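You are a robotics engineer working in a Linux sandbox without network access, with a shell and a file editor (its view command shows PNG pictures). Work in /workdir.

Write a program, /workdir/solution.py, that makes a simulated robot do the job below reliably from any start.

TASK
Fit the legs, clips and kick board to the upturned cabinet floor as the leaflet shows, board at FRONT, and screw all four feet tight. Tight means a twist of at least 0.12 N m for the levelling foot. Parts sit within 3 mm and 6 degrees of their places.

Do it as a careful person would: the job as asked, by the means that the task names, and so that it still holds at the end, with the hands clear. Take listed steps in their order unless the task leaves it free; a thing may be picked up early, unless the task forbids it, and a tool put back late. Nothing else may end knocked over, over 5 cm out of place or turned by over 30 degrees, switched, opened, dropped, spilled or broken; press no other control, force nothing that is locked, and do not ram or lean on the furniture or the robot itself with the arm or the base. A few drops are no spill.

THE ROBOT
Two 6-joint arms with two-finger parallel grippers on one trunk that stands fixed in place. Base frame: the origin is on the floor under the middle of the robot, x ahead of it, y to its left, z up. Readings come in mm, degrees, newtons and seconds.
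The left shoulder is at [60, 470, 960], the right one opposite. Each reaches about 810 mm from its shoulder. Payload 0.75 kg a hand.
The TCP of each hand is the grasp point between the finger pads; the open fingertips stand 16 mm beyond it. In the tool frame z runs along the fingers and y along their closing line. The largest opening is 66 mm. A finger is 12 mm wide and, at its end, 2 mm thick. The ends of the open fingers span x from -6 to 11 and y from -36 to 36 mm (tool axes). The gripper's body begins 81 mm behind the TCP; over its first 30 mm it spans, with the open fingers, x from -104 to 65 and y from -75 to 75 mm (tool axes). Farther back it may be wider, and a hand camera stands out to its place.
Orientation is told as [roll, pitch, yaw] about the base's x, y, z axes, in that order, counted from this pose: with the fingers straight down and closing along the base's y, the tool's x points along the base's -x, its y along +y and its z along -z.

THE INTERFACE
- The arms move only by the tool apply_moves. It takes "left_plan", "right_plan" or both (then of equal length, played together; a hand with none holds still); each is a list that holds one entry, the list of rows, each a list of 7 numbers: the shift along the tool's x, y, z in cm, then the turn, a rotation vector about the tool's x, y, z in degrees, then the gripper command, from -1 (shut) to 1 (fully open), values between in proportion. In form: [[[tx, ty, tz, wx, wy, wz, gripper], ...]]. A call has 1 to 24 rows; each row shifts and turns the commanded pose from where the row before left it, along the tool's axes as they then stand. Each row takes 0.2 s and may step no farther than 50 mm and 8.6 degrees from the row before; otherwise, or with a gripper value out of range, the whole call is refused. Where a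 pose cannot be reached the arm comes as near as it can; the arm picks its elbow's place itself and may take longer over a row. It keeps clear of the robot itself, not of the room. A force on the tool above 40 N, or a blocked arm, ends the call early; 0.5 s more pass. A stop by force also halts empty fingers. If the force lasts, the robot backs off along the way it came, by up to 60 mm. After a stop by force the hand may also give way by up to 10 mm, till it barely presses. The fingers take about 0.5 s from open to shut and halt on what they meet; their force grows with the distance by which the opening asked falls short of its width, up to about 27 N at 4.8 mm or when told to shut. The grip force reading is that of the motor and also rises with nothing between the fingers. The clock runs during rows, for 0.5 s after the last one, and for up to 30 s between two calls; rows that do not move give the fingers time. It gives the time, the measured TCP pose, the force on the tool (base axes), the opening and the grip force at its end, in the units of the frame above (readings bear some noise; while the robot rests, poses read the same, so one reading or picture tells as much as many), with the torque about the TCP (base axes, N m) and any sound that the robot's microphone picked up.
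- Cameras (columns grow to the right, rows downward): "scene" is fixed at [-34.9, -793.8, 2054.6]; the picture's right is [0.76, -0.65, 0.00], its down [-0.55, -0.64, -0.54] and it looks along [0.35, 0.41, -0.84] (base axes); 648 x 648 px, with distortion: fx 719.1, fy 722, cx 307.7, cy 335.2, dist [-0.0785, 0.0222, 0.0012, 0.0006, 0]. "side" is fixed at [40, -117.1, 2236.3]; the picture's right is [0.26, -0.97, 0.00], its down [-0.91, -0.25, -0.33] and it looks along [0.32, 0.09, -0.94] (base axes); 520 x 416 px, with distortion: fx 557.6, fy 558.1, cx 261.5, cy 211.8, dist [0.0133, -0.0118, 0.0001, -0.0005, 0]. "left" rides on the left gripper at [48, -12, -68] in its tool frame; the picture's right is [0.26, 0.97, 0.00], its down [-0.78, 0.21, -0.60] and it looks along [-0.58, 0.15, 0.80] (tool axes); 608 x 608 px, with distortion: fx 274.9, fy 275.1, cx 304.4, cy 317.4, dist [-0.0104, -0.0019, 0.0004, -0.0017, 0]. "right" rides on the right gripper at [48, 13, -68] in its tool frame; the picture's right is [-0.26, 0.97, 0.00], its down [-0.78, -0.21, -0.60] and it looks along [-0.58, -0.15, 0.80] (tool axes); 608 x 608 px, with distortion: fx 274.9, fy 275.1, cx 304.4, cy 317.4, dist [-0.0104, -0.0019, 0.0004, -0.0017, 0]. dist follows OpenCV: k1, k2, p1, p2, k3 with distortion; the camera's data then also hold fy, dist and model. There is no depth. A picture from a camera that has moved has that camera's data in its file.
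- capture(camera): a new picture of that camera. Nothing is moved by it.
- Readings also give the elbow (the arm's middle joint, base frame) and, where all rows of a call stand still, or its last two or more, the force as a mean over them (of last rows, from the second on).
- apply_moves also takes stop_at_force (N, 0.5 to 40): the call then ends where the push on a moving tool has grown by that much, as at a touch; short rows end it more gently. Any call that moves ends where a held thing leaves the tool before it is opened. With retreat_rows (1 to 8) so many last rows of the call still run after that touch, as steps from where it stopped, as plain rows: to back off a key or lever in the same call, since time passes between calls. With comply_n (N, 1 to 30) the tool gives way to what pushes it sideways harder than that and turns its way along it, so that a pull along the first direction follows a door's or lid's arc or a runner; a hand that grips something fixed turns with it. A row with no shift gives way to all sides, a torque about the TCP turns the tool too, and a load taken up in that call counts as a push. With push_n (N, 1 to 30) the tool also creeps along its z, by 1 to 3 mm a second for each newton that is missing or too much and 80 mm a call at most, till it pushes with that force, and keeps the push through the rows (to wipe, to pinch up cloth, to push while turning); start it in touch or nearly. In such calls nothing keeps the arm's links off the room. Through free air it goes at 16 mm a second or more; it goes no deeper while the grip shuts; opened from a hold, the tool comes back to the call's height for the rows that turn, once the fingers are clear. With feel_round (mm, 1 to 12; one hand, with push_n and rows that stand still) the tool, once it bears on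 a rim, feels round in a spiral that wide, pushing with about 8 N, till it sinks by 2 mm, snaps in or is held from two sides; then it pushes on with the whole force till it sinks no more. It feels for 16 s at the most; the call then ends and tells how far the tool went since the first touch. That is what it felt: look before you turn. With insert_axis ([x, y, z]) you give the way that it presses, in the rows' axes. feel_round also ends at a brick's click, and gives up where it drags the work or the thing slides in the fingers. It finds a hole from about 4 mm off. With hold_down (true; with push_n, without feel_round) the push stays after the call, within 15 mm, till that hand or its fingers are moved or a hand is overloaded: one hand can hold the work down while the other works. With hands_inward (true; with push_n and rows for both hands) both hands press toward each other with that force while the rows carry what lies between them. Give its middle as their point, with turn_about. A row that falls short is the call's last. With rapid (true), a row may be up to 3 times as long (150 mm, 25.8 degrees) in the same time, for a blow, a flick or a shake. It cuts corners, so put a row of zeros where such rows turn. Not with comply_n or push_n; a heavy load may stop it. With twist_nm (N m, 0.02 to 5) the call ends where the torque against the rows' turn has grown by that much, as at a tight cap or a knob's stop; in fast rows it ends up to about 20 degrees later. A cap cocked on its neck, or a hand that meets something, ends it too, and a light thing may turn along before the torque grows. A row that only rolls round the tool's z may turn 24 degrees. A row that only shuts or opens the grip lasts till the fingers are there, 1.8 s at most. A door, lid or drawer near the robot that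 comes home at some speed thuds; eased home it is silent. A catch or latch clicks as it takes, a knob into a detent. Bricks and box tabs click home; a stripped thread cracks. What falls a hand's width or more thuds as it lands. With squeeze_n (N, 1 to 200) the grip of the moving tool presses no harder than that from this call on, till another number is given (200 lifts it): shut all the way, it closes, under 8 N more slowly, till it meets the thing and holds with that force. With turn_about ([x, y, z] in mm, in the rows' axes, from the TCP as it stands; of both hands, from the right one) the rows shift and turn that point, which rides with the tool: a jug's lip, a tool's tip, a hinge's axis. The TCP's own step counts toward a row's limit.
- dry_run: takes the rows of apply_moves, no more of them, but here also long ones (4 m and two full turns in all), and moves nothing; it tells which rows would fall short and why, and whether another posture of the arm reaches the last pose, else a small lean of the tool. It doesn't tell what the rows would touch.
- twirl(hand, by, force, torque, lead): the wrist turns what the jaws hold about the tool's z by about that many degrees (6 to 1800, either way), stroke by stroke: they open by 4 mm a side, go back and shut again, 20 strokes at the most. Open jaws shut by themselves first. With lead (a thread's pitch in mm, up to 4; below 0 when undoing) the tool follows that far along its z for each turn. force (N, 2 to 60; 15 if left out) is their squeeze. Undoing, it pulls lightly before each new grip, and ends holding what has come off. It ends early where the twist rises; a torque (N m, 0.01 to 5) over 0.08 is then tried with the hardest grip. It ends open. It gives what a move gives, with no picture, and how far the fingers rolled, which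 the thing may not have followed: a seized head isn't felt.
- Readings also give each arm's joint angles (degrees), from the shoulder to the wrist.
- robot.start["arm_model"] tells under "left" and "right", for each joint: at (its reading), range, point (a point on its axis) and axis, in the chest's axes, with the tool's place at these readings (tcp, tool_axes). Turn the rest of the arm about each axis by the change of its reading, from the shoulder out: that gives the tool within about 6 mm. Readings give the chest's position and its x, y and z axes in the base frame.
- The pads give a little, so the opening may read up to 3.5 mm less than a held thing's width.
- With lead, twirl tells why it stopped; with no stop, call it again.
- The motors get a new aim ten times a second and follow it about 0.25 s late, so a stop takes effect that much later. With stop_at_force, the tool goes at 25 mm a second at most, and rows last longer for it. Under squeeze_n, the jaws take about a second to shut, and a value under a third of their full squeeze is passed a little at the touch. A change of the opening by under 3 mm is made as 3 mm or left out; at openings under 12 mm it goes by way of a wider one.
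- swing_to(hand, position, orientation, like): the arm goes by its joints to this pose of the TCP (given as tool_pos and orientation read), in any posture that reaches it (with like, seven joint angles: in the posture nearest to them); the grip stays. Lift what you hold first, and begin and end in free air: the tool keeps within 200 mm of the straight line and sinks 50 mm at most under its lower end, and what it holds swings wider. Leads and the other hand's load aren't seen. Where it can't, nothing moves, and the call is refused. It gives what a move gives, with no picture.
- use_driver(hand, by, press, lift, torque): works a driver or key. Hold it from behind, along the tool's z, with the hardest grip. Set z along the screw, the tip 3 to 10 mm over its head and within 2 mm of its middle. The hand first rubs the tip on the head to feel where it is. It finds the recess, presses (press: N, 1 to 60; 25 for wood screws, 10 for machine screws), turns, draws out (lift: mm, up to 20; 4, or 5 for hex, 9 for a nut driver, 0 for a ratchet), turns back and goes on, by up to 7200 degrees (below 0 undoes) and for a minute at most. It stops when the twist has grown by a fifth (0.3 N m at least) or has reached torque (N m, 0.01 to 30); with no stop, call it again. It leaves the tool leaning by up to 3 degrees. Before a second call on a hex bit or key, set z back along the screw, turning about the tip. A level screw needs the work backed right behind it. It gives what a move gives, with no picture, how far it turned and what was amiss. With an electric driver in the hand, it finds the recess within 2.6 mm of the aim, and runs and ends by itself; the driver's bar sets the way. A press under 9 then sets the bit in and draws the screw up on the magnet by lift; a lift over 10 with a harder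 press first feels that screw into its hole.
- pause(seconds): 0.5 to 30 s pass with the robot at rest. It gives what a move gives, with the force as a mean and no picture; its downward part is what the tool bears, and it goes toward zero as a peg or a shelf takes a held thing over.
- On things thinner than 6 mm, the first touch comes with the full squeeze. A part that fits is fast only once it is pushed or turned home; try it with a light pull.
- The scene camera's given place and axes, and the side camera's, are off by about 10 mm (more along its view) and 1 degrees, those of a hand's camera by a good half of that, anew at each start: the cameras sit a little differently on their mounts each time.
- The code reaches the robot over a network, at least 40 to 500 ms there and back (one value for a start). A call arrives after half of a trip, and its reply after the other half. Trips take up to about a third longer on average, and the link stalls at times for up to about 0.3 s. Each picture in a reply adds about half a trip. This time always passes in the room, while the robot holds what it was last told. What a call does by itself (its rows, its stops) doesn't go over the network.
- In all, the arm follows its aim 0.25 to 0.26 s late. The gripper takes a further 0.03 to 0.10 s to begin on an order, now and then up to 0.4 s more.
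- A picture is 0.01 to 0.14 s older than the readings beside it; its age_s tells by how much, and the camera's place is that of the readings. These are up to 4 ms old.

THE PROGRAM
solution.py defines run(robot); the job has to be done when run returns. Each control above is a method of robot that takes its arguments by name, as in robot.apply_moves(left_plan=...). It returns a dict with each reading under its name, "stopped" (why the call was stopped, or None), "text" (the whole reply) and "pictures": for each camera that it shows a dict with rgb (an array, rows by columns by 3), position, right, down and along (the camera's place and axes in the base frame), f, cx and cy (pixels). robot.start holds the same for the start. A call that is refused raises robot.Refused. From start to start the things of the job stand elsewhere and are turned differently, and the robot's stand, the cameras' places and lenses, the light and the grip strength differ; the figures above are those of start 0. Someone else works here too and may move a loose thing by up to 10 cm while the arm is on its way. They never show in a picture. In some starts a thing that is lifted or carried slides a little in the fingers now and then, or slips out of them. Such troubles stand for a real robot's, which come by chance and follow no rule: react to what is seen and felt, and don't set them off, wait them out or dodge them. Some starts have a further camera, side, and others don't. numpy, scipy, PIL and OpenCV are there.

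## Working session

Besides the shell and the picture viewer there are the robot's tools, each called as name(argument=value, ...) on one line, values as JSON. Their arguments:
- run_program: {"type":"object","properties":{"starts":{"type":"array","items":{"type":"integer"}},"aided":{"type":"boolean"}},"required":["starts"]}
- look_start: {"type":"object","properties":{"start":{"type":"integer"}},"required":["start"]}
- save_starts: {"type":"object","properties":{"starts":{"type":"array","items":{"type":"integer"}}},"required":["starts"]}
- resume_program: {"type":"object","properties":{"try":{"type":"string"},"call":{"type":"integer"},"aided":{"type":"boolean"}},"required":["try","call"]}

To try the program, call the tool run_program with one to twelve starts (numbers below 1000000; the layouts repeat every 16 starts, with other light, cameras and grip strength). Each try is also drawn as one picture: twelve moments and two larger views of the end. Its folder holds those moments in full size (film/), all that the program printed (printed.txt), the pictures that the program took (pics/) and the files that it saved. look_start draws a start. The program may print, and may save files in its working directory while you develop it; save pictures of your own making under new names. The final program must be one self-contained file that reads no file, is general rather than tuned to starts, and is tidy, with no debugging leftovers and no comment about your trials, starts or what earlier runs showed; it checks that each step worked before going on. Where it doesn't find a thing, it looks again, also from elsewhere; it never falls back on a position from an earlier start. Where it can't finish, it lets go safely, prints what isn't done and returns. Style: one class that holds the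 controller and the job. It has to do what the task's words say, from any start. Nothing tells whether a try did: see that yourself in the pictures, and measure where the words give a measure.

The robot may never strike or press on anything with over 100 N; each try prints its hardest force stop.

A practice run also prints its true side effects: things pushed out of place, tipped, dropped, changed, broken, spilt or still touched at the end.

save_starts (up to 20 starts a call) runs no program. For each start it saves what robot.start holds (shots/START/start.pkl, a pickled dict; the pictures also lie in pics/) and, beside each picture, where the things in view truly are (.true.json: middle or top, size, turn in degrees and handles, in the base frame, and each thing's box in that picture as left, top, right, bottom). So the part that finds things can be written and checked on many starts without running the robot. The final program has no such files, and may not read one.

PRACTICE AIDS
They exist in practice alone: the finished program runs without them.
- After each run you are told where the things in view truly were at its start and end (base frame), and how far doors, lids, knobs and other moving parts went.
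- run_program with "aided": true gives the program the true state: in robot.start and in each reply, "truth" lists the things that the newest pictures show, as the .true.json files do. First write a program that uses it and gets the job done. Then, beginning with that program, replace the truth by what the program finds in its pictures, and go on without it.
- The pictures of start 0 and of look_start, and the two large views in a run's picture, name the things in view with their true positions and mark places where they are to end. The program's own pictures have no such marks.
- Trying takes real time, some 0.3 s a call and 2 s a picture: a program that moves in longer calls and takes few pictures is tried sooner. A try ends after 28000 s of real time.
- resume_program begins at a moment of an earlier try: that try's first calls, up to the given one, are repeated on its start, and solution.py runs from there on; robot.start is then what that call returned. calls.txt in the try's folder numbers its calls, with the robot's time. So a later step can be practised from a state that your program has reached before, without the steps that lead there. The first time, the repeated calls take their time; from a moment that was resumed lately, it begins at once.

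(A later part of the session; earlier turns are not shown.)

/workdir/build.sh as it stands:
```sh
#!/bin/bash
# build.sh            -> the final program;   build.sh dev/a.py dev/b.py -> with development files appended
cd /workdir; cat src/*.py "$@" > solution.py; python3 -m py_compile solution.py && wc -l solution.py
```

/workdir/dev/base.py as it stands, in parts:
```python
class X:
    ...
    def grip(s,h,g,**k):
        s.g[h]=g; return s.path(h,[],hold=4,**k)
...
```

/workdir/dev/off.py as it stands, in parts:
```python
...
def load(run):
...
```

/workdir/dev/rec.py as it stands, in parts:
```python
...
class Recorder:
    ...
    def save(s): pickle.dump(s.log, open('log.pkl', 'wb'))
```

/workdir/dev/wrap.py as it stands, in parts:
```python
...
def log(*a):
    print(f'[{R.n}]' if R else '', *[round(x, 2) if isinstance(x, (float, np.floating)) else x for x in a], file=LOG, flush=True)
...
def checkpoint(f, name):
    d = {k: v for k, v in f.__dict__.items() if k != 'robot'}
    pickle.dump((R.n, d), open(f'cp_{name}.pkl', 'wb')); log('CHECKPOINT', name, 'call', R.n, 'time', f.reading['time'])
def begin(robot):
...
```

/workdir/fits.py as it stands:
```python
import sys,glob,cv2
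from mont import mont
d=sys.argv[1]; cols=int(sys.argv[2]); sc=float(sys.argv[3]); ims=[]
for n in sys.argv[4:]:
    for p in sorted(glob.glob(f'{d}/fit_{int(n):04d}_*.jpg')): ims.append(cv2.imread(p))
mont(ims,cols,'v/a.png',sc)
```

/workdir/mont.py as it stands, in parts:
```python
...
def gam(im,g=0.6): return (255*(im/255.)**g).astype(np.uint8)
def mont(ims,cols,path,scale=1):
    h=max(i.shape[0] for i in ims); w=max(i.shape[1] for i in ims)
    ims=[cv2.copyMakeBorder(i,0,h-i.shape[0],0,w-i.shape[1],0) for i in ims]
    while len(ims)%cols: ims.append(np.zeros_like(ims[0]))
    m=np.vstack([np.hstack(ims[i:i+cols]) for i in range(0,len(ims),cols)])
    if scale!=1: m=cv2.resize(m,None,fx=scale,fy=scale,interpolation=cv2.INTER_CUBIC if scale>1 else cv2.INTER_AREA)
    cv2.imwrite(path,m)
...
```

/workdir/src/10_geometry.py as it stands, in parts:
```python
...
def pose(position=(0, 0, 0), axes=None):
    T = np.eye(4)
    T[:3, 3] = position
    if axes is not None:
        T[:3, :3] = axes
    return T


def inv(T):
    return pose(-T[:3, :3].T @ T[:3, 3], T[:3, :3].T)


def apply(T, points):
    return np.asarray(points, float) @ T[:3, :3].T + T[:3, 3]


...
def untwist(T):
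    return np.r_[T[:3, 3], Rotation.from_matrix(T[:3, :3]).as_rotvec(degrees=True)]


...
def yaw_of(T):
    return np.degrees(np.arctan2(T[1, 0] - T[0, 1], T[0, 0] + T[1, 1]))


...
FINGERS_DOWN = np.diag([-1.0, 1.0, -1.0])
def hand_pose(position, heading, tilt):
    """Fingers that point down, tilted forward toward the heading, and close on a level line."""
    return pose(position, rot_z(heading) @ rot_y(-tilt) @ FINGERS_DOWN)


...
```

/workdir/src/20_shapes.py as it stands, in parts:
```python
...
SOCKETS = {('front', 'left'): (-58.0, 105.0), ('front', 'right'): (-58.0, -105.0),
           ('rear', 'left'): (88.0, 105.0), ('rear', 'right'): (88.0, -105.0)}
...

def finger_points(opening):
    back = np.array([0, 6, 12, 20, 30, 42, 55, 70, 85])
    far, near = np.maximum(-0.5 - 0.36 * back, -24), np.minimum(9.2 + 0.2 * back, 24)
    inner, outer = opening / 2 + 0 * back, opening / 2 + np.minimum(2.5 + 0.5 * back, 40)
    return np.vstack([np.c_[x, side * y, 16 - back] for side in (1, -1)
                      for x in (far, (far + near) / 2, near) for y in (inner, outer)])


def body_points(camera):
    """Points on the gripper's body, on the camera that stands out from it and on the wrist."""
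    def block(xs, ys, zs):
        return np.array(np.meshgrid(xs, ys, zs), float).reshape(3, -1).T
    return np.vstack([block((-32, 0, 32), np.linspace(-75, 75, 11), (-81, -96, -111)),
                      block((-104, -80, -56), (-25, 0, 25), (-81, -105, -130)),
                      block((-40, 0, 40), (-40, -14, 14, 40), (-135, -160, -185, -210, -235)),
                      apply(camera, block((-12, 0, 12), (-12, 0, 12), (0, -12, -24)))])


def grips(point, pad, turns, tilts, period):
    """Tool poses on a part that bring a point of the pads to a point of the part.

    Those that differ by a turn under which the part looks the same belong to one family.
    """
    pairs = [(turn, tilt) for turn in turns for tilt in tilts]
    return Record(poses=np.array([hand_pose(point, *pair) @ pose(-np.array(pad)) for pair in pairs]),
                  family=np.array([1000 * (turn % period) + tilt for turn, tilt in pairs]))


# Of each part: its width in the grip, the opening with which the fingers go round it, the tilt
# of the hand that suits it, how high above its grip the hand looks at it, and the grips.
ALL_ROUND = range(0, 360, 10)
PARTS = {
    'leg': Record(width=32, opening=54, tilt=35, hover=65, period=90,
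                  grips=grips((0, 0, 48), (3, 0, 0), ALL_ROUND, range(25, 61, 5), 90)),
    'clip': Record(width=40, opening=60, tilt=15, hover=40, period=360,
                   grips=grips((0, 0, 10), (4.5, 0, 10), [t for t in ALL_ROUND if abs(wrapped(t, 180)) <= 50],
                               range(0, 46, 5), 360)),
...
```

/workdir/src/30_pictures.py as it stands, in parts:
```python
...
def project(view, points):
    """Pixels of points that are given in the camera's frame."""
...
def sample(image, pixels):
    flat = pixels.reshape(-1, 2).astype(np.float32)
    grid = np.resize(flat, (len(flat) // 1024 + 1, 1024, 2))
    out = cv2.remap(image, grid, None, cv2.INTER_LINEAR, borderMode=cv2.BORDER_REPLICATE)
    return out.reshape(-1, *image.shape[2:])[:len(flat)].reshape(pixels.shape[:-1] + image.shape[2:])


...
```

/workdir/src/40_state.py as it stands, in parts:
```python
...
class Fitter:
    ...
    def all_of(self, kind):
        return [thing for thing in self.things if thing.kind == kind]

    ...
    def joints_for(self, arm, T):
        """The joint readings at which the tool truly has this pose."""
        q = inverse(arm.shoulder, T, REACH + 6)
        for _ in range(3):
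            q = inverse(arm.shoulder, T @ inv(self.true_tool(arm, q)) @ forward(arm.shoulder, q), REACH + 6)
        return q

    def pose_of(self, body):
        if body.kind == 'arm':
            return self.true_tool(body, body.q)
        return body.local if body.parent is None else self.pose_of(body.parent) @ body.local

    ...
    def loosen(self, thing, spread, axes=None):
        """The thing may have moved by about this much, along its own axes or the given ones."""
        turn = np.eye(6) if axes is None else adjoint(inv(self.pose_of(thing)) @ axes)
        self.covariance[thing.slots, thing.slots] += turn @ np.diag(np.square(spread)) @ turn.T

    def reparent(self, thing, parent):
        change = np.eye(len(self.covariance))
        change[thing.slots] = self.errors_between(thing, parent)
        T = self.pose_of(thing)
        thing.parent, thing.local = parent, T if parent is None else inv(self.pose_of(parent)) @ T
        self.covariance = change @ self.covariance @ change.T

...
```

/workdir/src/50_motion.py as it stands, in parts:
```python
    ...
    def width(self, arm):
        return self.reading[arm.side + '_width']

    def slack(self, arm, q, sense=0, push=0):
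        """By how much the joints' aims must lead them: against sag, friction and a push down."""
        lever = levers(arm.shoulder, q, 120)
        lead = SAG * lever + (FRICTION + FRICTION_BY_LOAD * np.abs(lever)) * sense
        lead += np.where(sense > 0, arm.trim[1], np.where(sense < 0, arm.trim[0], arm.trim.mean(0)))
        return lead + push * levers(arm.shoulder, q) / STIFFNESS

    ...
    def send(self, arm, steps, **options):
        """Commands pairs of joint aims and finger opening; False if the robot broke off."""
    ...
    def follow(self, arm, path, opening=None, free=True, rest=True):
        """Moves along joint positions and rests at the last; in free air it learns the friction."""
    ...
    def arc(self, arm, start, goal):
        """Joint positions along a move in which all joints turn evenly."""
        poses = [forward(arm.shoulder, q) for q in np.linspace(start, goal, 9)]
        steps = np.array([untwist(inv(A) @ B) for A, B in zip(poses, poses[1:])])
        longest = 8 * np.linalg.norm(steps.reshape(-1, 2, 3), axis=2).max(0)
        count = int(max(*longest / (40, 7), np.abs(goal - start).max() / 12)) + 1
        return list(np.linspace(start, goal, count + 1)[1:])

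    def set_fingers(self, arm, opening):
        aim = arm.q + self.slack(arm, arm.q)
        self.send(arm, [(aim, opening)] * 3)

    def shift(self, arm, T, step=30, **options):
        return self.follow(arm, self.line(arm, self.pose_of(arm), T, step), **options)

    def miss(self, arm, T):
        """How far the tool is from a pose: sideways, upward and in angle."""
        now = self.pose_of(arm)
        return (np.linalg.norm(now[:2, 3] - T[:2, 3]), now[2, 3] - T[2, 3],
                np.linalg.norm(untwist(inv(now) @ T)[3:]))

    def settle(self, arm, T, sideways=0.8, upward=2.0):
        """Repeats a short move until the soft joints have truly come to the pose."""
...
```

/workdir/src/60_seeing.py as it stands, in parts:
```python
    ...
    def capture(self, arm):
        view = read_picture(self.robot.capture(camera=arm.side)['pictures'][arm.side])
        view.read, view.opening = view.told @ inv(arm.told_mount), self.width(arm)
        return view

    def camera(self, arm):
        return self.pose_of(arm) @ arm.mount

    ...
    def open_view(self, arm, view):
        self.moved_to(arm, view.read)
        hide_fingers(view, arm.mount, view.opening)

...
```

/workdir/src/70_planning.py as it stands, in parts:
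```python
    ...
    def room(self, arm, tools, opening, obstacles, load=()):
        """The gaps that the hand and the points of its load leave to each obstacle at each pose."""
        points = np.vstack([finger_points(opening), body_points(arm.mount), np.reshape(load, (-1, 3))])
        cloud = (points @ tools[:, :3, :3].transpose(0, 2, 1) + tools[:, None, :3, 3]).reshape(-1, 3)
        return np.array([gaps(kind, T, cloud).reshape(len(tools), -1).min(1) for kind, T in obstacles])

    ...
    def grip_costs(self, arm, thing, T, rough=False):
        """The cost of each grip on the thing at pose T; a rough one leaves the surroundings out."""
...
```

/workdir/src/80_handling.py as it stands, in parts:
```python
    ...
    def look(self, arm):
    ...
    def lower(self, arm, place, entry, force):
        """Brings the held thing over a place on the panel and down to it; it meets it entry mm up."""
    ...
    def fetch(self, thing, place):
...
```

View /workdir/v/a.png

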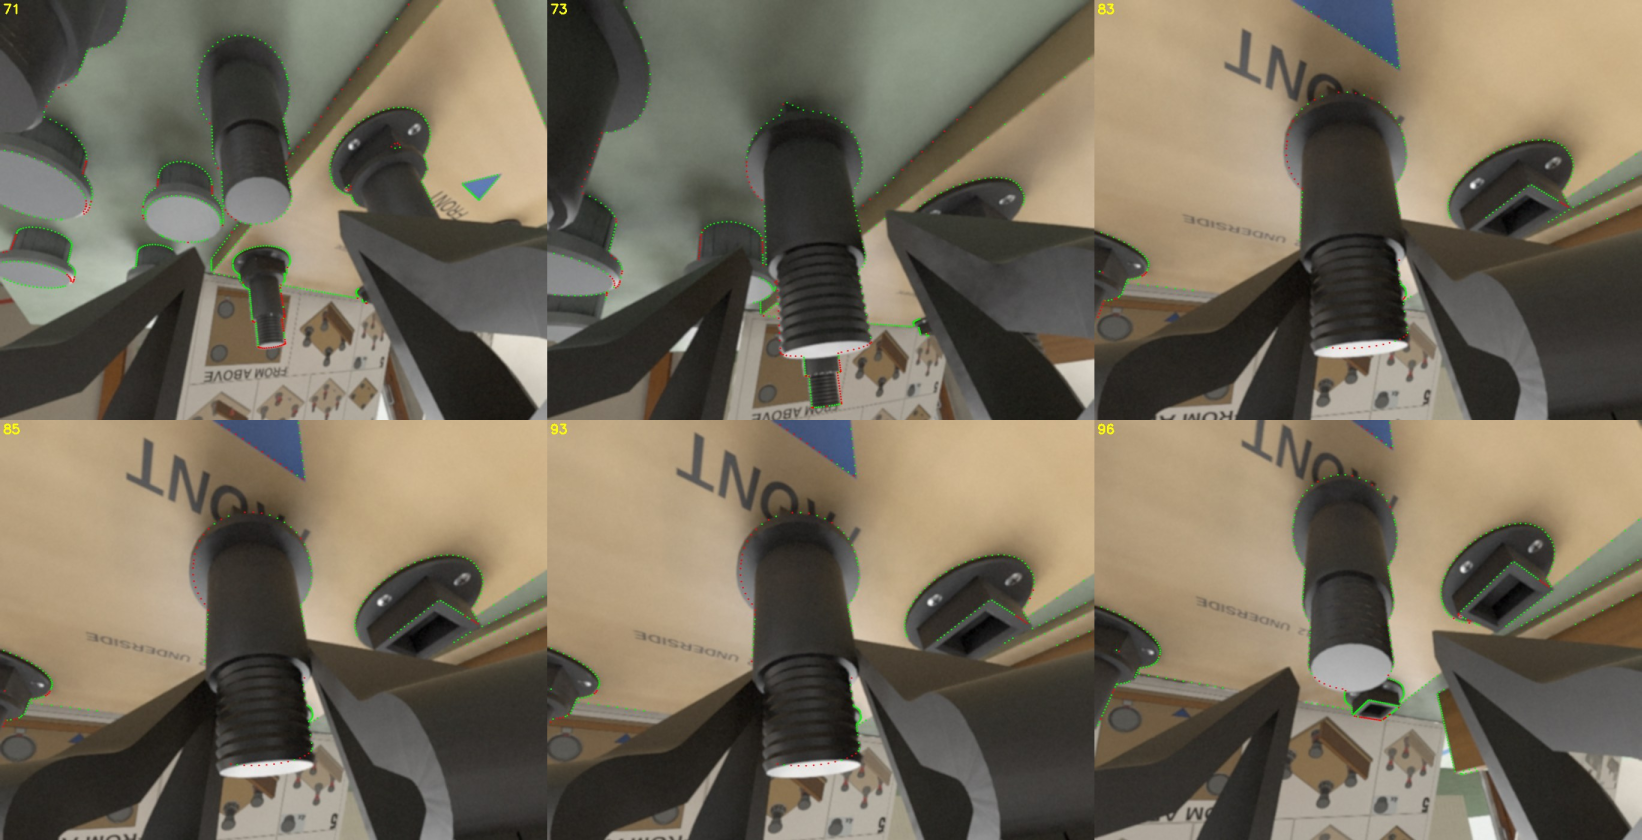

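```bash
cd /workdir; cat > dev/x4.py <<'E'

def run(robot):
    f = begin(robot); out = []
    try:
        l, r = f.arms
        f.follow(l, f.arc(l, l.q, f.joints_for(l, hand_pose((330, 190, 1080), -80, 60))))
        for p, h, t, o in (((370, -40, 940), 0, 0, 66), ((370, -40, 940), 0, 0, 20), ((370, -40, 940), 50, 0, 66), ((370, -40, 940), 100, 0, 66), ((370, -40, 940), 100, 0, 10), ((370, -40, 940), -80, 0, 66),((370, -30, 1000), 100, 70, 66), ((370, -60, 860), 10, 0, 66)):
            f.follow(r, f.arc(r, r.q, f.joints_for(r, hand_pose(p, h, t))), o)
            v = f.capture(l); f.open_view(l, v)
            out.append((v, inv(f.camera(l)) @ f.pose_of(r), f.width(r), r.mount))
        pickle.dump(out, open('grip.pkl', 'wb'))
    except Exception: log(traceback.format_exc())
    finally: R.save()
E
echo /workdir/runs/008_start0/cp_surveyed.pkl > resume.txt; ./build.sh dev/rec.py dev/wrap.py dev/x4.py
```

```text
1180 solution.py
```

resume_program(try="008_start0", call=23, aided=true)

```text
start 0: the program ran to its end; ended at 75 s after 19 calls; force stops 0; side effects: none; picture: runs/010_start0/film.png
truly, at the start (base frame, mm): cabinet floor panel middle [559.0, -24.0, 769.0], turned -92.0 degrees; cabinet leg middle [375.0, -182.0, 793.0], turned -89.0 degrees; cabinet leg middle [414.0, -253.0, 793.0], turned -71.0 degrees; cabinet leg middle [506.0, -218.0, 793.0], turned -86.0 degrees; cabinet leg middle [500.0, -291.0, 793.0], turned -103.0 degrees; kick board clip middle [498.0, 341.0, 757.0], turned -118.0 degrees; kick board clip middle [617.0, 315.0, 757.0], turned -62.0 degrees; oak kick board middle [499.0, 194.0, 804.0], turned 165.0 degrees; levelling foot middle [588.0, -225.0, 768.0], turned -110.0 degrees; levelling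 foot middle [593.0, -304.0, 768.0], turned -95.0 degrees; levelling foot middle [694.0, -227.0, 768.0], turned -84.0 degrees; levelling foot middle [702.0, -318.0, 768.0], turned -82.0 degrees; board rest middle [501.0, 201.0, 763.0], turned 165.0 degrees
truly, at the end (base frame, mm): cabinet floor panel middle [559.0, -24.0, 769.0], turned -92.0 degrees; cabinet leg middle [375.0, -182.0, 793.0], turned -89.0 degrees; cabinet leg middle [414.0, -253.0, 793.0], turned -71.0 degrees; cabinet leg middle [506.0, -218.0, 793.0], turned -86.0 degrees; cabinet leg middle [500.0, -291.0, 793.0], turned -103.0 degrees; kick board clip middle [498.0, 341.0, 757.0], turned -118.0 degrees; kick board clip middle [617.0, 315.0, 757.0], turned -62.0 degrees; oak kick board middle [499.0, 194.0, 804.0], turned 165.0 degrees; levelling foot middle [588.0, -225.0, 768.0], turned -110.0 degrees; levelling foot middle [593.0, -304.0, 768.0], turned -95.0 degrees; levelling foot middle [694.0, -227.0, 768.0], turned -84.0 degrees; levelling foot middle [702.0, -318.0, 768.0], turned -82.0 degrees; board rest middle [501.0, 201.0, 763.0], turned 165.0 degrees; bearing ring middle [430.0, 425.0, 754.0], turned -90.0 degrees; cartridge nut middle [520.0, 425.0, 759.0], turned -90.0 degrees; plinth leaflet middle [810.0, 31.0, 883.0], turned -90.0 degrees
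```

```bash
cd /workdir; cat runs/010_start0/debug.txt; cat > dev/t8.py <<'E'
exec(open('/workdir/dev/off.py').read())
G=pickle.load(open('runs/010_start0/grip.pkl','rb')); ims=[]
for k in map(int,sys.argv[2:]):
    v,T,o,m=G[k]; s=3
    c=project(v,apply(T,(0,0,-70))); x0,y0=int(c[0])-110,max(0,int(c[1])-120)
    im=cv2.resize(gam(v.image[...,::-1],0.55),None,fx=s,fy=s,interpolation=cv2.INTER_CUBIC)
    if sys.argv[1]=='1':
      for pts,col in ((finger_points(o),(0,255,0)),(body_points(m),(0,0,255))):
        for p in project(v,apply(T,pts)): cv2.circle(im,tuple(((p+.5)*s).astype(int).tolist()),2,col,-1)
    ims.append(im[y0*s:(y0+240)*s,x0*s:(x0+220)*s][::-1,::-1])
mont(ims,3,'v/a.png')
E
python3 dev/t8.py 1 0 2 3 5 6 7
```

```text
[23] resumed 36.1 36.1
```

View /workdir/v/a.png

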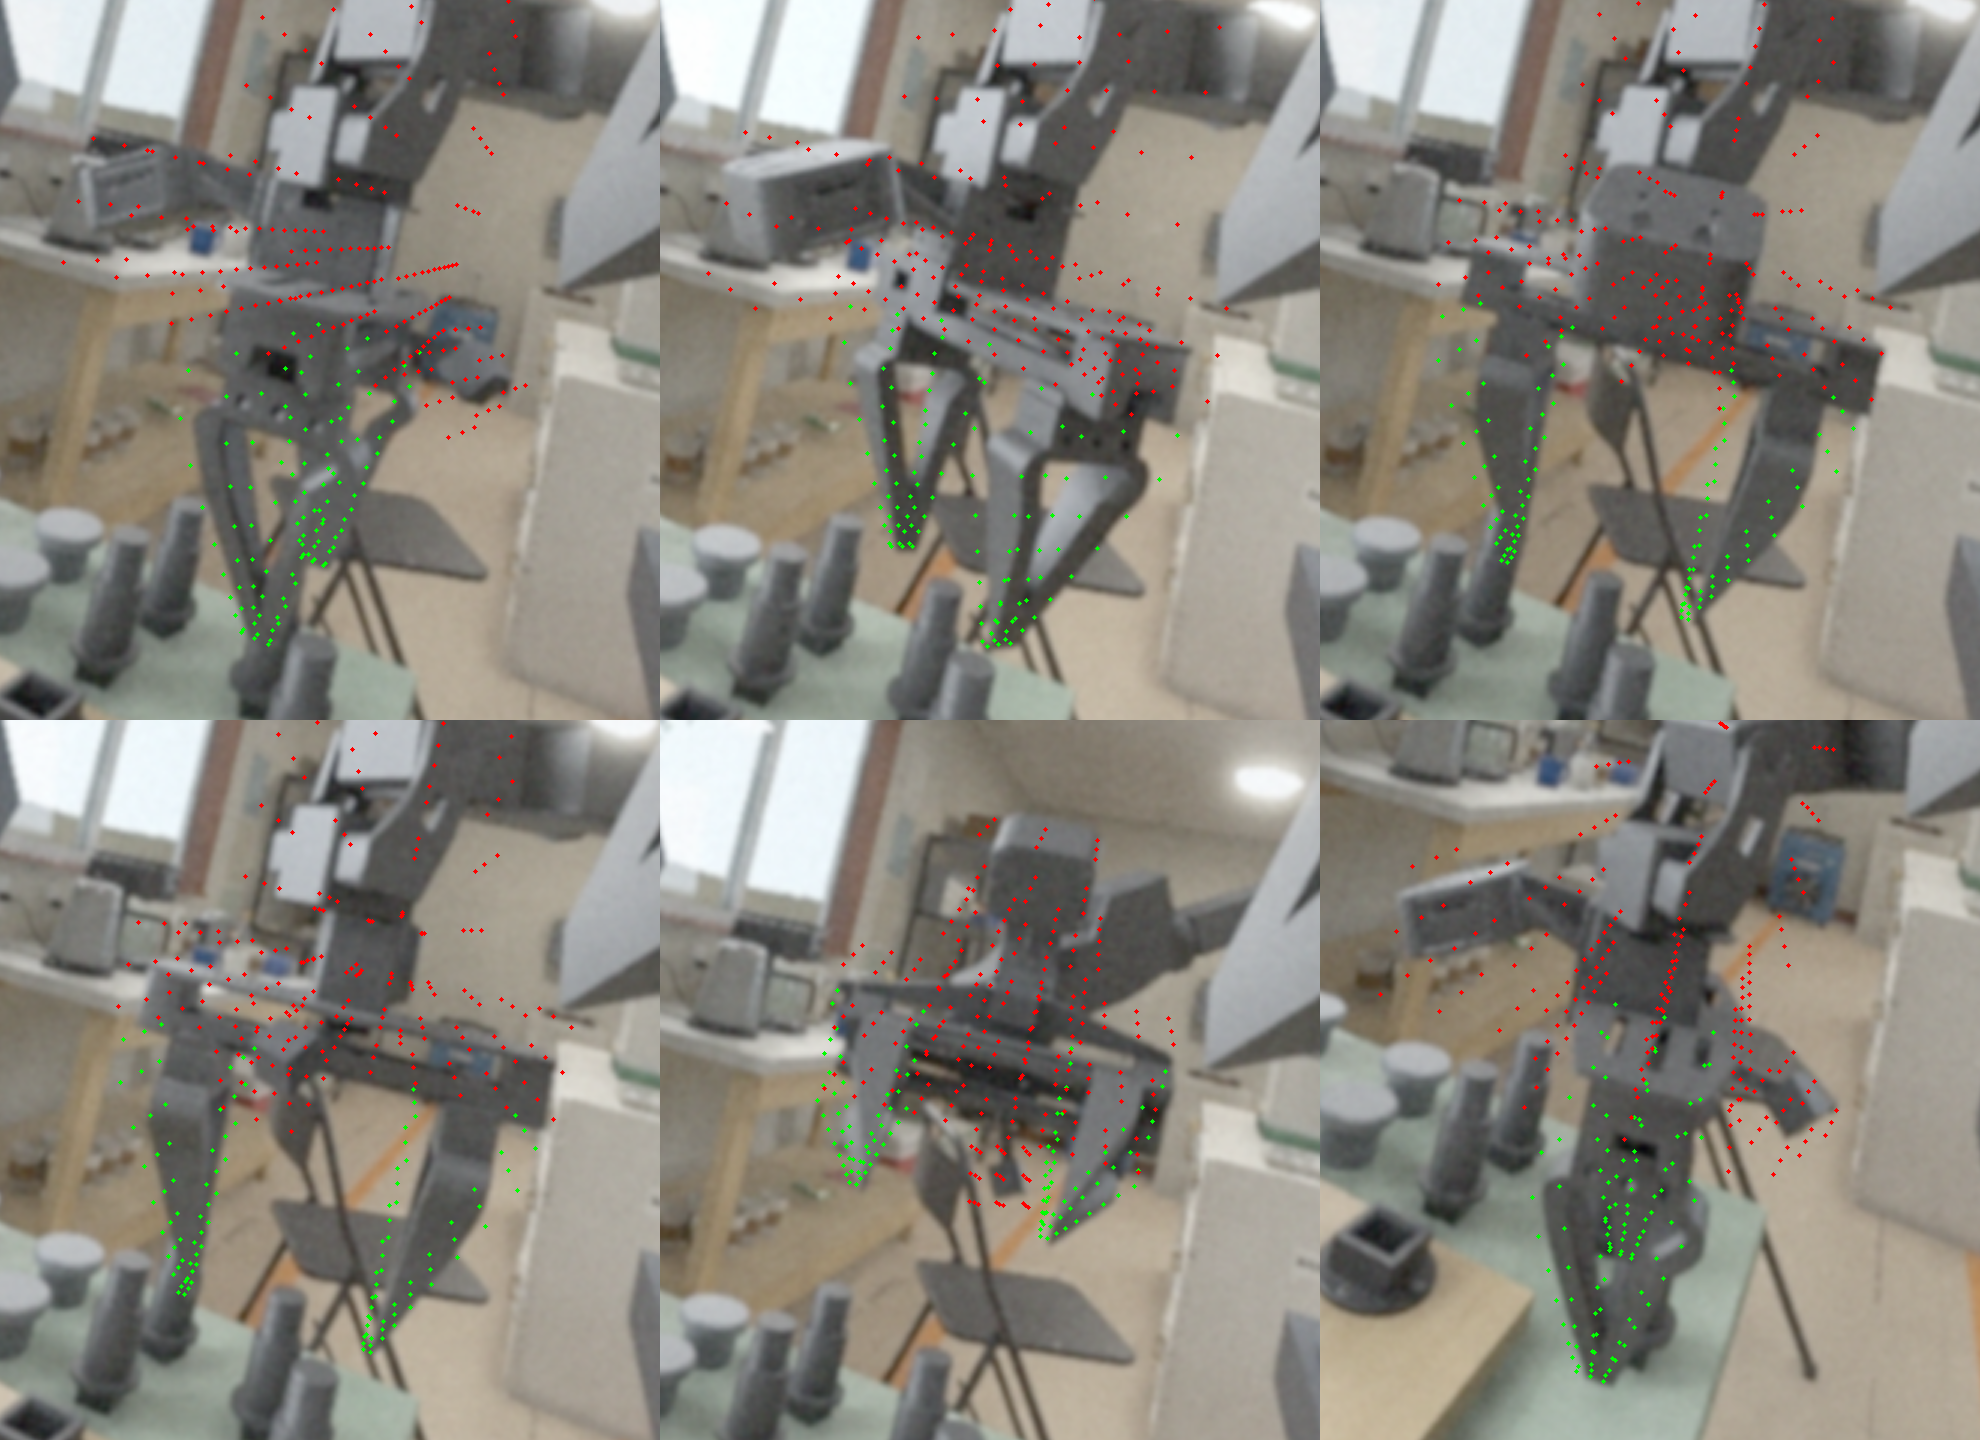

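```bash
cd /workdir; cat > dev/t9.py <<'E'
exec(open('/workdir/dev/off.py').read())
G=pickle.load(open('runs/010_start0/grip.pkl','rb')); ims=[]
def rect(k,axis,c):
    v,T,o,m=G[k]; s=3.2
    a,z=np.meshgrid(np.arange(-110,90,1/s),np.arange(-160,30,1/s))
    P=np.dstack([a,c+0*a,z] if axis=='y' else [c+0*a,a+10,z])
    im=gam(sample(v.image,project(v,apply(T,P)))[...,::-1],0.55).copy(); o0=-110 if axis=='y' else -100
    for g in range(-100,100,20):
        for h in range(-160,30,20): cv2.circle(im,(int((g-o0)*s),int((h+160)*s)),1,(0,0,255),-1)
        cv2.putText(im,str(g),(int((g-o0)*s)-10,600),0,0.4,(0,0,255))
    for h in range(-140,30,20): cv2.putText(im,str(h),(0,int((h+160)*s)+4),0,0.4,(0,0,255))
    cv2.putText(im,f'{k} {axis}={c} open {o:.0f}',(200,20),0,0.6,(0,255,255),2); return im
mont([rect(0,'y',50),rect(1,'y',27),rect(7,'y',50),rect(7,'y',0),rect(5,'x',10),rect(3,'x',-10)],3,'v/a.png')
E
python3 dev/t9.py
```

```text
(no output)
```

View /workdir/v/a.png

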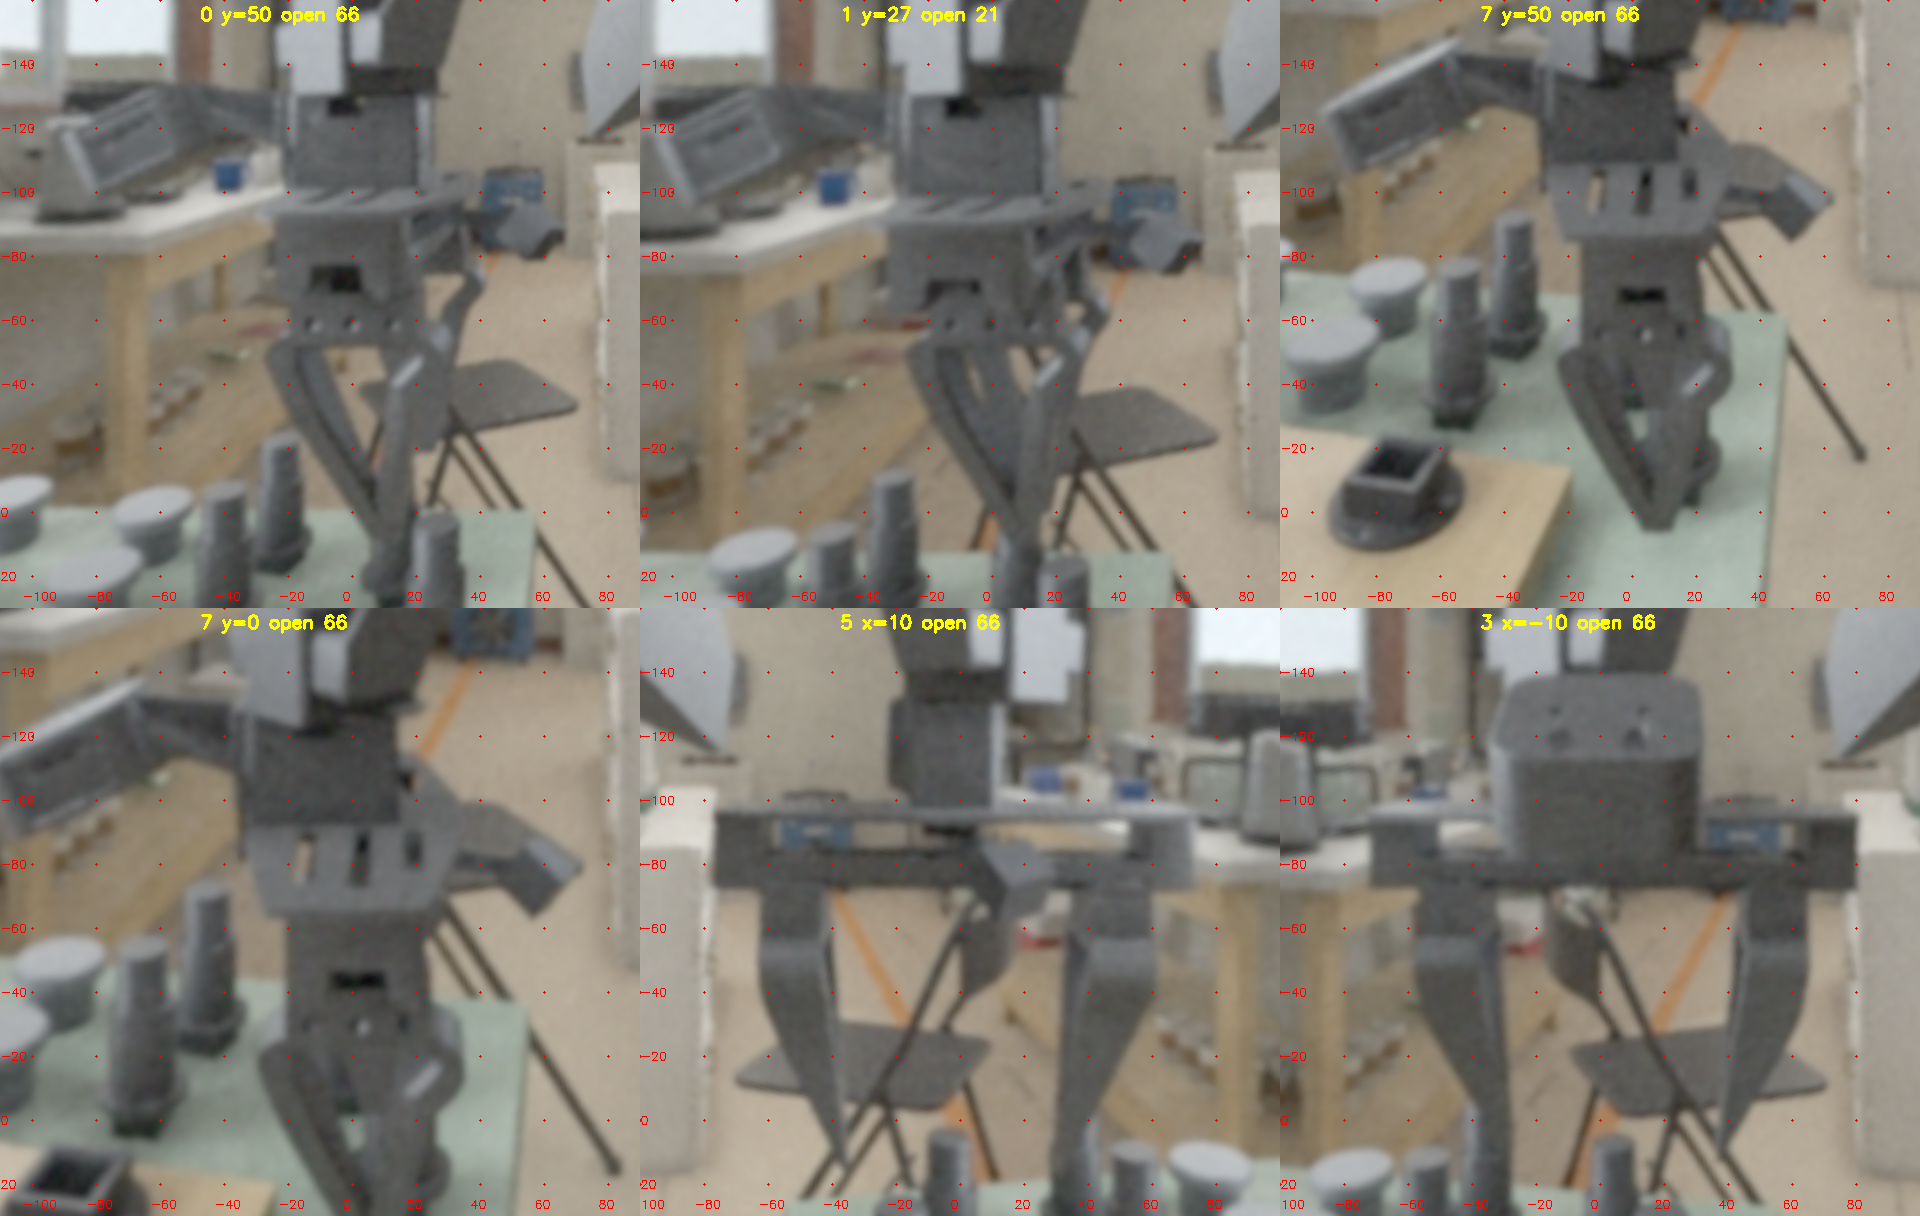

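```bash
cd /workdir; python3 - <<'E'
p='/workdir/src/20_shapes.py'; s=open(p).read()
old=s[s.index("def finger_points("):s.index("def grips(")]
new='''def block(xs, ys, zs):
    return np.array(np.meshgrid(xs, ys, zs), float).reshape(3, -1).T


# The rest of the hand: the fingers' rail, a housing on one side, the camera on the other, the wrist.
BODY = np.vstack([block((-31, 0, 33), np.linspace(-76, 76, 11), (-73, -98)),
                  block((-104, -80, -56), (-25, 0, 25), (-95, -135)),
                  block((42, 56, 70), (-26, -9, 9, 26), (-62, -78, -95)),
                  block((-36, 0, 36), (-36, -12, 12, 36), (-115, -140, -165, -190, -215, -240))])


def hand_points(opening):
    """Points on the hand's surface, in the tool's frame."""
    z = np.array([16, 10, 3, -6, -16, -26, -36, -46, -56, -68])
    far, near, thick = (np.interp(-z, (-16, 46, 56, 68), values) for values in (
        (-1, -27, -26, -23), (10, 31, 29, 23), (3, 31, 31, 31)))
    return np.vstack([BODY] + [np.c_[x, side * (opening / 2 + y), z] for side in (1, -1)
                               for x in (far, (far + near) / 2, near) for y in (0 * z, thick / 2, thick)])


'''
s=s.replace(old,new); open(p,'w').write(s)
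p='/workdir/src/70_planning.py'; s=open(p).read()
s=s.replace("np.vstack([finger_points(opening), body_points(arm.mount), np.reshape(load, (-1, 3))])","np.vstack([hand_points(opening), np.reshape(load, (-1, 3))])")
open(p,'w').write(s)
E
tail -2 runs/009_start0/calls.txt; echo /workdir/runs/009_start0/cp_board.pkl > resume.txt
cat > dev/x5.py <<'E'

def run(robot):
    f = begin(robot)
    try:
        f.things = [t for i, t in enumerate(f.things) if i not in (5, 12)]
        th = min(f.all_of('foot'), key=lambda t: np.linalg.norm(f.pose_of(t)[:2, 3] - (300, 0)))
        place = pose((*SOCKETS['front', 'right'], 100))
        PARTS['foot'].tilt = 10
        arm = f.fetch(th, place); checkpoint(f, 'heldfoot'); f.lower(arm, place, 8, 2)
        def tr(): return [(t['centre'], t['yaw'], t['tilt']) for t in R.truth if t['name'] == 'levelling foot' and t['centre'][2] > 800] + [(t['centre'], t['yaw']) for t in R.truth if 'panel' in t['name']]
        log(tr()); f.reparent(th, f.panel); arm.held = None; f.set_fingers(arm, 66); f.loosen(th, (1, 1, 4, 2, 2, 0)); f.look(arm); log(tr(), untwist(th.local)); checkpoint(f, 'onleg')
        cost = f.grip_costs(arm, th, f.pose_of(f.panel) @ place).reshape(36, -1); log('\n', np.minimum(cost, 99).round().astype(int))
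        def tool(h, dz=0):
            c = apply(f.pose_of(f.panel), (*SOCKETS['front', 'right'], th.local[2, 3] + 31 + dz))
            return hand_pose(c, h, 10) @ pose((-3.5, 0, -4))
        h = yaw_of(f.pose_of(arm) @ pose(axes=FINGERS_DOWN))
        for k in range(10):
            f.follow(arm, [f.joints_for(arm, tool(a)) for a in np.linspace(h, 90, 14)[1:]]); f.loosen(th, (.2, .2, 1, .3, .3, 0)); f.look(arm); log('open', tr(), untwist(th.local))
            f.settle(arm, tool(90), 1, 1.5); f.set_fingers(arm, 0); h = -30
            f.follow(arm, [f.joints_for(arm, tool(a, (a - 90) / 120)) for a in np.linspace(90, h, 18)[1:]], free=False)
            log('stroke', np.array(f.miss(arm, tool(h))), f.width(arm), f.reading['right_force'], f.reading['right_ft_torque'])
            f.set_fingers(arm, 66); checkpoint(f, f'stroke{k}')
        f.look(arm); log(tr())
    except Exception: log(traceback.format_exc())
    finally: R.save()
E
./build.sh dev/rec.py dev/wrap.py dev/x5.py
```

```text
261 433.0 s apply_moves
262 433.1 s capture
1194 solution.py
```

resume_program(try="009_start0", call=262, aided=true)

```text
start 0: the program ran to its end; ended at 653 s after 111 calls; force stops 1, the hardest at 46 N; side effects: none; picture: runs/011_start0/film.png
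truly, at the start (base frame, mm): cabinet floor panel middle [559.0, -24.0, 769.0], turned -92.0 degrees; cabinet leg middle [375.0, -182.0, 793.0], turned -89.0 degrees; cabinet leg middle [414.0, -253.0, 793.0], turned -71.0 degrees; cabinet leg middle [506.0, -218.0, 793.0], turned -86.0 degrees; cabinet leg middle [500.0, -291.0, 793.0], turned -103.0 degrees; kick board clip middle [498.0, 341.0, 757.0], turned -118.0 degrees; kick board clip middle [617.0, 315.0, 757.0], turned -62.0 degrees; oak kick board middle [499.0, 194.0, 804.0], turned 165.0 degrees; levelling foot middle [588.0, -225.0, 768.0], turned -110.0 degrees; levelling foot middle [593.0, -304.0, 768.0], turned -95.0 degrees; levelling foot middle [694.0, -227.0, 768.0], turned -84.0 degrees; levelling foot middle [702.0, -318.0, 768.0], turned -82.0 degrees; board rest middle [501.0, 201.0, 763.0], turned 165.0 degrees
truly, at the end (base frame, mm): cabinet floor panel middle [578.0, -37.0, 769.0], turned -105.0 degrees; cabinet leg middle [635.0, -162.0, 815.0], turned -105.0 degrees; cabinet leg middle [494.0, -124.0, 815.0], turned -105.0 degrees; cabinet leg middle [608.0, 148.0, 769.0], turned 113.0 degrees; cabinet leg middle [549.0, 79.0, 815.0], turned -105.0 degrees; kick board clip middle [483.0, -121.0, 799.0], turned -103.0 degrees; kick board clip middle [555.0, 325.0, 757.0], turned -67.0 degrees; oak kick board middle [475.0, -11.0, 814.0], turned -104.0 degrees; levelling foot middle [494.0, -124.0, 850.0], turned -129.0 degrees; levelling foot middle [593.0, -304.0, 768.0], turned -95.0 degrees; levelling foot middle [694.0, -227.0, 768.0], turned -84.0 degrees; levelling foot middle [702.0, -318.0, 768.0], turned -82.0 degrees; bearing ring middle [430.0, 425.0, 754.0],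 turned -90.0 degrees; bearing ring middle [430.0, 510.0, 754.0], turned -90.0 degrees; board rest middle [501.0, 204.0, 763.0], turned 166.0 degrees; plinth leaflet middle [835.0, 26.0, 883.0], turned -93.0 degrees
```

```bash
cd /workdir; grep -v '  fit \|settle\|CHECKP' runs/011_start0/debug.txt | cut -c1-190
```

```text
[262] resumed 433.0 433.1
[262] plan foot right 3.4 True 10.0
[272]    width 49.6 27.0
[279]    pressed [ 2.03 -7.39  0.9 ] [2.1, 1.6, 4.3] [-0.27, 0.24, 0.05]
[281]    seat [-0.86 -1.33 -7.89  0.49 -0.02 -0.26]
[281] [([496.0, -128.0, 860.0], -115.0, 1), ([559.0, -24.0, 769.0], -92.0)]
[283] [([497.0, -127.0, 859.0], -115.0, 0), ([559.0, -24.0, 769.0], -92.0)] [ -58.49 -105.31   91.5    -0.78    0.07  -20.01]
[283] 
 [[ 2  2  2  2  2  3  3  4  5  6  7  8]
 [ 2  2  2  2  2  2  3  4  4  5  6  7]
 [ 2  2  2  2  2  2  3  3  4  5  6  7]
 [ 2  2  1  2  2  2  3  3  4  5  6  7]
 [ 2  2  1  2  2  2  2  3  4 99 99 99]
 [ 2  2  2  2  2  2  3  3  4  5  6  7]
 [ 2  2  2  2  2  2  3  3  4  5  6  7]
 [ 2  2  2  2  2  3  3  4  4  5  6  7]
 [ 3  2  2  2  3  3  4  4  5  6  7  8]
 [ 3  3  3  3  3  4  4  5  5  6  7  8]
 [ 3  3  3  3  4  4  5  5  6  7  8  9]
 [ 4  4  4  4  4  5  5  6  7  8  9 10]
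 [ 5  4  4  5  5  5  6  7  7  8  9 10]
 [ 5  5  5  5  6  6  7  7  8  9 10 12]
 [ 6  6  6  6  7  8  9 99 99 99 99 99]
 [ 7  7  7  8 99 99 99 99 99 99 99 99]
 [ 8  8  9 99 99 99 99 99 99 99 99 99]
 [ 9  9 10 99 99 99 99 99 99 99 99 99]
 [10 10 99 99 99 99 99 99 99 99 99 99]
 [11 99 99 99 99 99 99 99 99 99 99 99]
 [99 99 99 99 99 99 99 99 99 99 99 99]
 [99 99 99 99 99 99 99 99 99 99 99 99]
 [99 99 99 99 99 99 99 99 99 99 99 99]
 [99 99 99 99 99 99 99 99 99 99 99 99]
 [99 99 99 99 99 99 99 99 99 99 99 99]
 [11 99 99 99 99 99 99 99 99 99 99 99]
 [10 10 99 99 99 99 99 99 99 99 99 99]
 [ 9  9 10 99 99 99 99 99 99 99 99 99]
 [ 8  8  9 99 99 99 99 99 99 99 99 99]
 [ 7  7  7  8 99 99 99 99 99 99 99 99]
 [ 6  6  6  6  7  8  9 99 99 99 99 99]
 [ 5  5  5  5  6  6  7  7  8  9 11 14]
 [ 4  4  4  4  5  5  6  6  7  8  9 13]
 [ 4  4  4  4  4  4  5  6  6  7  9 11]
 [ 3  3  3  3  3  4  4  5  6  7  8  9]
 [ 3  3  3  3  3  3  4  4  5  6  7  8]]
[285] open [([497.0, -127.0, 859.0], -115.0, 0), ([559.0, -24.0, 769.0], -92.0)] [ -58.28 -105.13   91.68   -0.5     0.26  -20.85]
[291] stroke [1.64 0.58 0.39] 49.6 [9.7, 8.6, 0.7] [-0.1, -0.14, 0.08]
[295] open [([497.0, -127.0, 858.0], 125.0, 0), ([559.0, -24.0, 769.0], -92.0)] [ -58.15 -105.2    91.17   -0.48    0.41  -21.08]
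[299] stroke [1.54 0.41 0.28] 50.4 [2.3, 3.2, -1.1] [-0.1, -0.05, -0.01]
[303] open [([497.0, -127.0, 857.0], 6.0, 0), ([559.0, -24.0, 769.0], -92.0)] [ -58.05 -105.18   90.1    -0.44    0.56  -22.29]
[307] stroke [1.44 2.73 0.38] 50.2 [-11.6, -9.6, 0.2] [0.41, -0.38, 0.12]
[311] open [([497.0, -127.0, 856.0], -113.0, 0), ([559.0, -24.0, 769.0], -92.0)] [ -58.06 -105.22   89.1    -0.52    0.51  -23.35]
[315] stroke [ 1.49 -0.41  0.4 ] 49.8 [4.5, 4.0, -0.4] [0.06, 0.05, -0.06]
[319] open [([497.0, -127.0, 855.0], 127.0, 0), ([559.0, -24.0, 769.0], -92.0)] [ -58.03 -105.24   87.97   -0.56    0.37  -23.49]
[325] stroke [2.23 0.71 0.54] 50.4 [-10.3, -7.6, -1.2] [0.44, -0.49, 0.15]
[329] open [([498.0, -127.0, 854.0], 7.0, 0), ([559.0, -24.0, 769.0], -92.0)] [ -58.01 -105.24   86.82   -0.57    0.35  -23.04]
[335] stroke [1.24 0.04 0.59] 49.9 [-2.5, -3.3, -0.9] [0.44, -0.31, 0.04]
[339] open [([497.0, -127.0, 853.0], -112.0, 0), ([559.0, -24.0, 769.0], -92.0)] [ -58.05 -105.27   85.76   -0.51    0.32  -23.64]
[344] stroke [1.11 1.67 0.43] 49.9 [-3.8, -3.1, -3.7] [0.11, -0.02, 0.04]
[348] open [([497.0, -127.0, 852.0], 128.0, 0), ([559.0, -24.0, 769.0], -92.0)] [ -58.09 -105.28   84.78   -0.52    0.35  -25.04]
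[353] stroke [1.23 0.72 0.67] 50.5 [9.8, 9.5, 1.2] [-0.24, 0.39, -0.11]
[357] open [([498.0, -127.0, 851.0], 9.0, 0), ([559.0, -24.0, 769.0], -92.0)] [ -58.09 -105.27   83.72   -0.51    0.32  -24.53]
[362] stroke [ 1.59 -0.75  1.29] 49.9 [-0.4, 0.9, -0.1] [-0.02, -0.15, 0.18]
[366] open [([498.0, -127.0, 850.0], -109.0, 0), ([559.0, -24.0, 769.0], -92.0)] [ -58.04 -105.27   82.63   -0.53    0.32  -25.07]
[371] stroke [ 4.66 -0.97  3.64] 49.6 [0.9, 3.4, -0.5] [0.0, -0.17, 0.84]
[373] [([494.0, -124.0, 850.0], -129.0, 0), ([578.0, -37.0, 769.0], -105.0)]
```

```bash
cd /workdir; grep CHECK runs/011_start0/debug.txt | tail -4; grep -c . runs/011_start0/printed.txt; python3 - <<'E'
import pickle,glob
K=set()
for r in ('008_start0','009_start0','011_start0'):
    for e in pickle.load(open(f'/workdir/runs/{r}/log.pkl','rb')): K|=set(e.get('reply',{}))
print(K)
E
echo /workdir/runs/011_start0/cp_stroke7.pkl > resume.txt
cat > dev/x6.py <<'E'

def run(robot):
    f = begin(robot)
    try:
        arm = f.arms[1]; th = [t for t in f.all_of('foot') if t.parent is not None][0]
        def tr(): return [(t['centre'], t['yaw'], t['tilt']) for t in R.truth if t['name'] == 'levelling foot' and t['centre'][2] > 800] + [(t['centre'], t['yaw']) for t in R.truth if 'panel' in t['name']]
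        def tool(h, t, dz=0):
            c = apply(f.pose_of(f.panel), (*SOCKETS['front', 'right'], th.local[2, 3] + 31 + dz))
            return hand_pose(c, h, t) @ pose((-3.5, 0, -4))
        for sq, tw, t, h0, h1, n in ((6, .12, 40, 75, 5, 12), (6, .12, 40, 75, 5, 12), (6, .12, 40, 75, 5, 12), (4, 0, 10, 60, 30, 8), (6, 0, 10, 60, 30, 8), (6, .2, 40, 60, 20, 12), (8, 0, 10, 60, 30, 8), (10, 0, 10, 60, 40, 8)):
            f.shift(arm, tool(h0, t)); f.loosen(th, (.2, .2, 1, .3, .3, 0)); f.look(arm); log('open', tr(), untwist(th.local)[:3])
            f.settle(arm, tool(h0, t), 1, 1.5)
            f.send(arm, [(arm.q + f.slack(arm, arm.q), 0)] * 6, squeeze_n=sq); log('  shut', sq, f.width(arm), f.reading['right_grasp_force'], f.reading['right_ft_torque'])
            aims, _ = f.aims(arm, [f.joints_for(arm, tool(a, t, (a - h0) / 120)) for a in np.linspace(h0, h1, n + 1)[1:]], arm.q)
            ok = f.send(arm, [(a, 0) for a in aims], **({'twist_nm': tw} if tw else {}))
            log('  stroke', ok, np.array(f.miss(arm, tool(h1, t))), f.width(arm), f.reading['right_grasp_force'], f.reading['right_force'], f.reading['right_ft_torque'])
            f.set_fingers(arm, 66)
        f.look(arm); log(tr())
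    except Exception: log(traceback.format_exc())
    finally: R.save()
E
./build.sh dev/rec.py dev/wrap.py dev/x6.py
```

```text
[345] CHECKPOINT stroke6 call 345 time 595.2
[354] CHECKPOINT stroke7 call 354 time 614.6
[363] CHECKPOINT stroke8 call 363 time 633.8
[372] CHECKPOINT stroke9 call 372 time 652.5
0
{'left_grasp_force', 'right_orientation', 'taken', 'left_orientation', 'arm_model', 'left_elbow', 'left_tool_pos', "left joints allow a turn about the tool's z of", 'right_elbow', 'left_mean force', 'right_joint angles', 'right_tool_pos', 'stops so far', 'time', 'left_ft_torque', 'truth', 'right_ft_torque', 'chest position', 'left_joint angles', 'right_grasp_force', "right joints allow a turn about the tool's z of", 'stopped in row 14 (left hand)', 'text', 'stopped', 'right_mean force', 'pictures', 'right_force', 'right_width', 'chest axes', 'left_force', 'left_width'}
1189 solution.py
```

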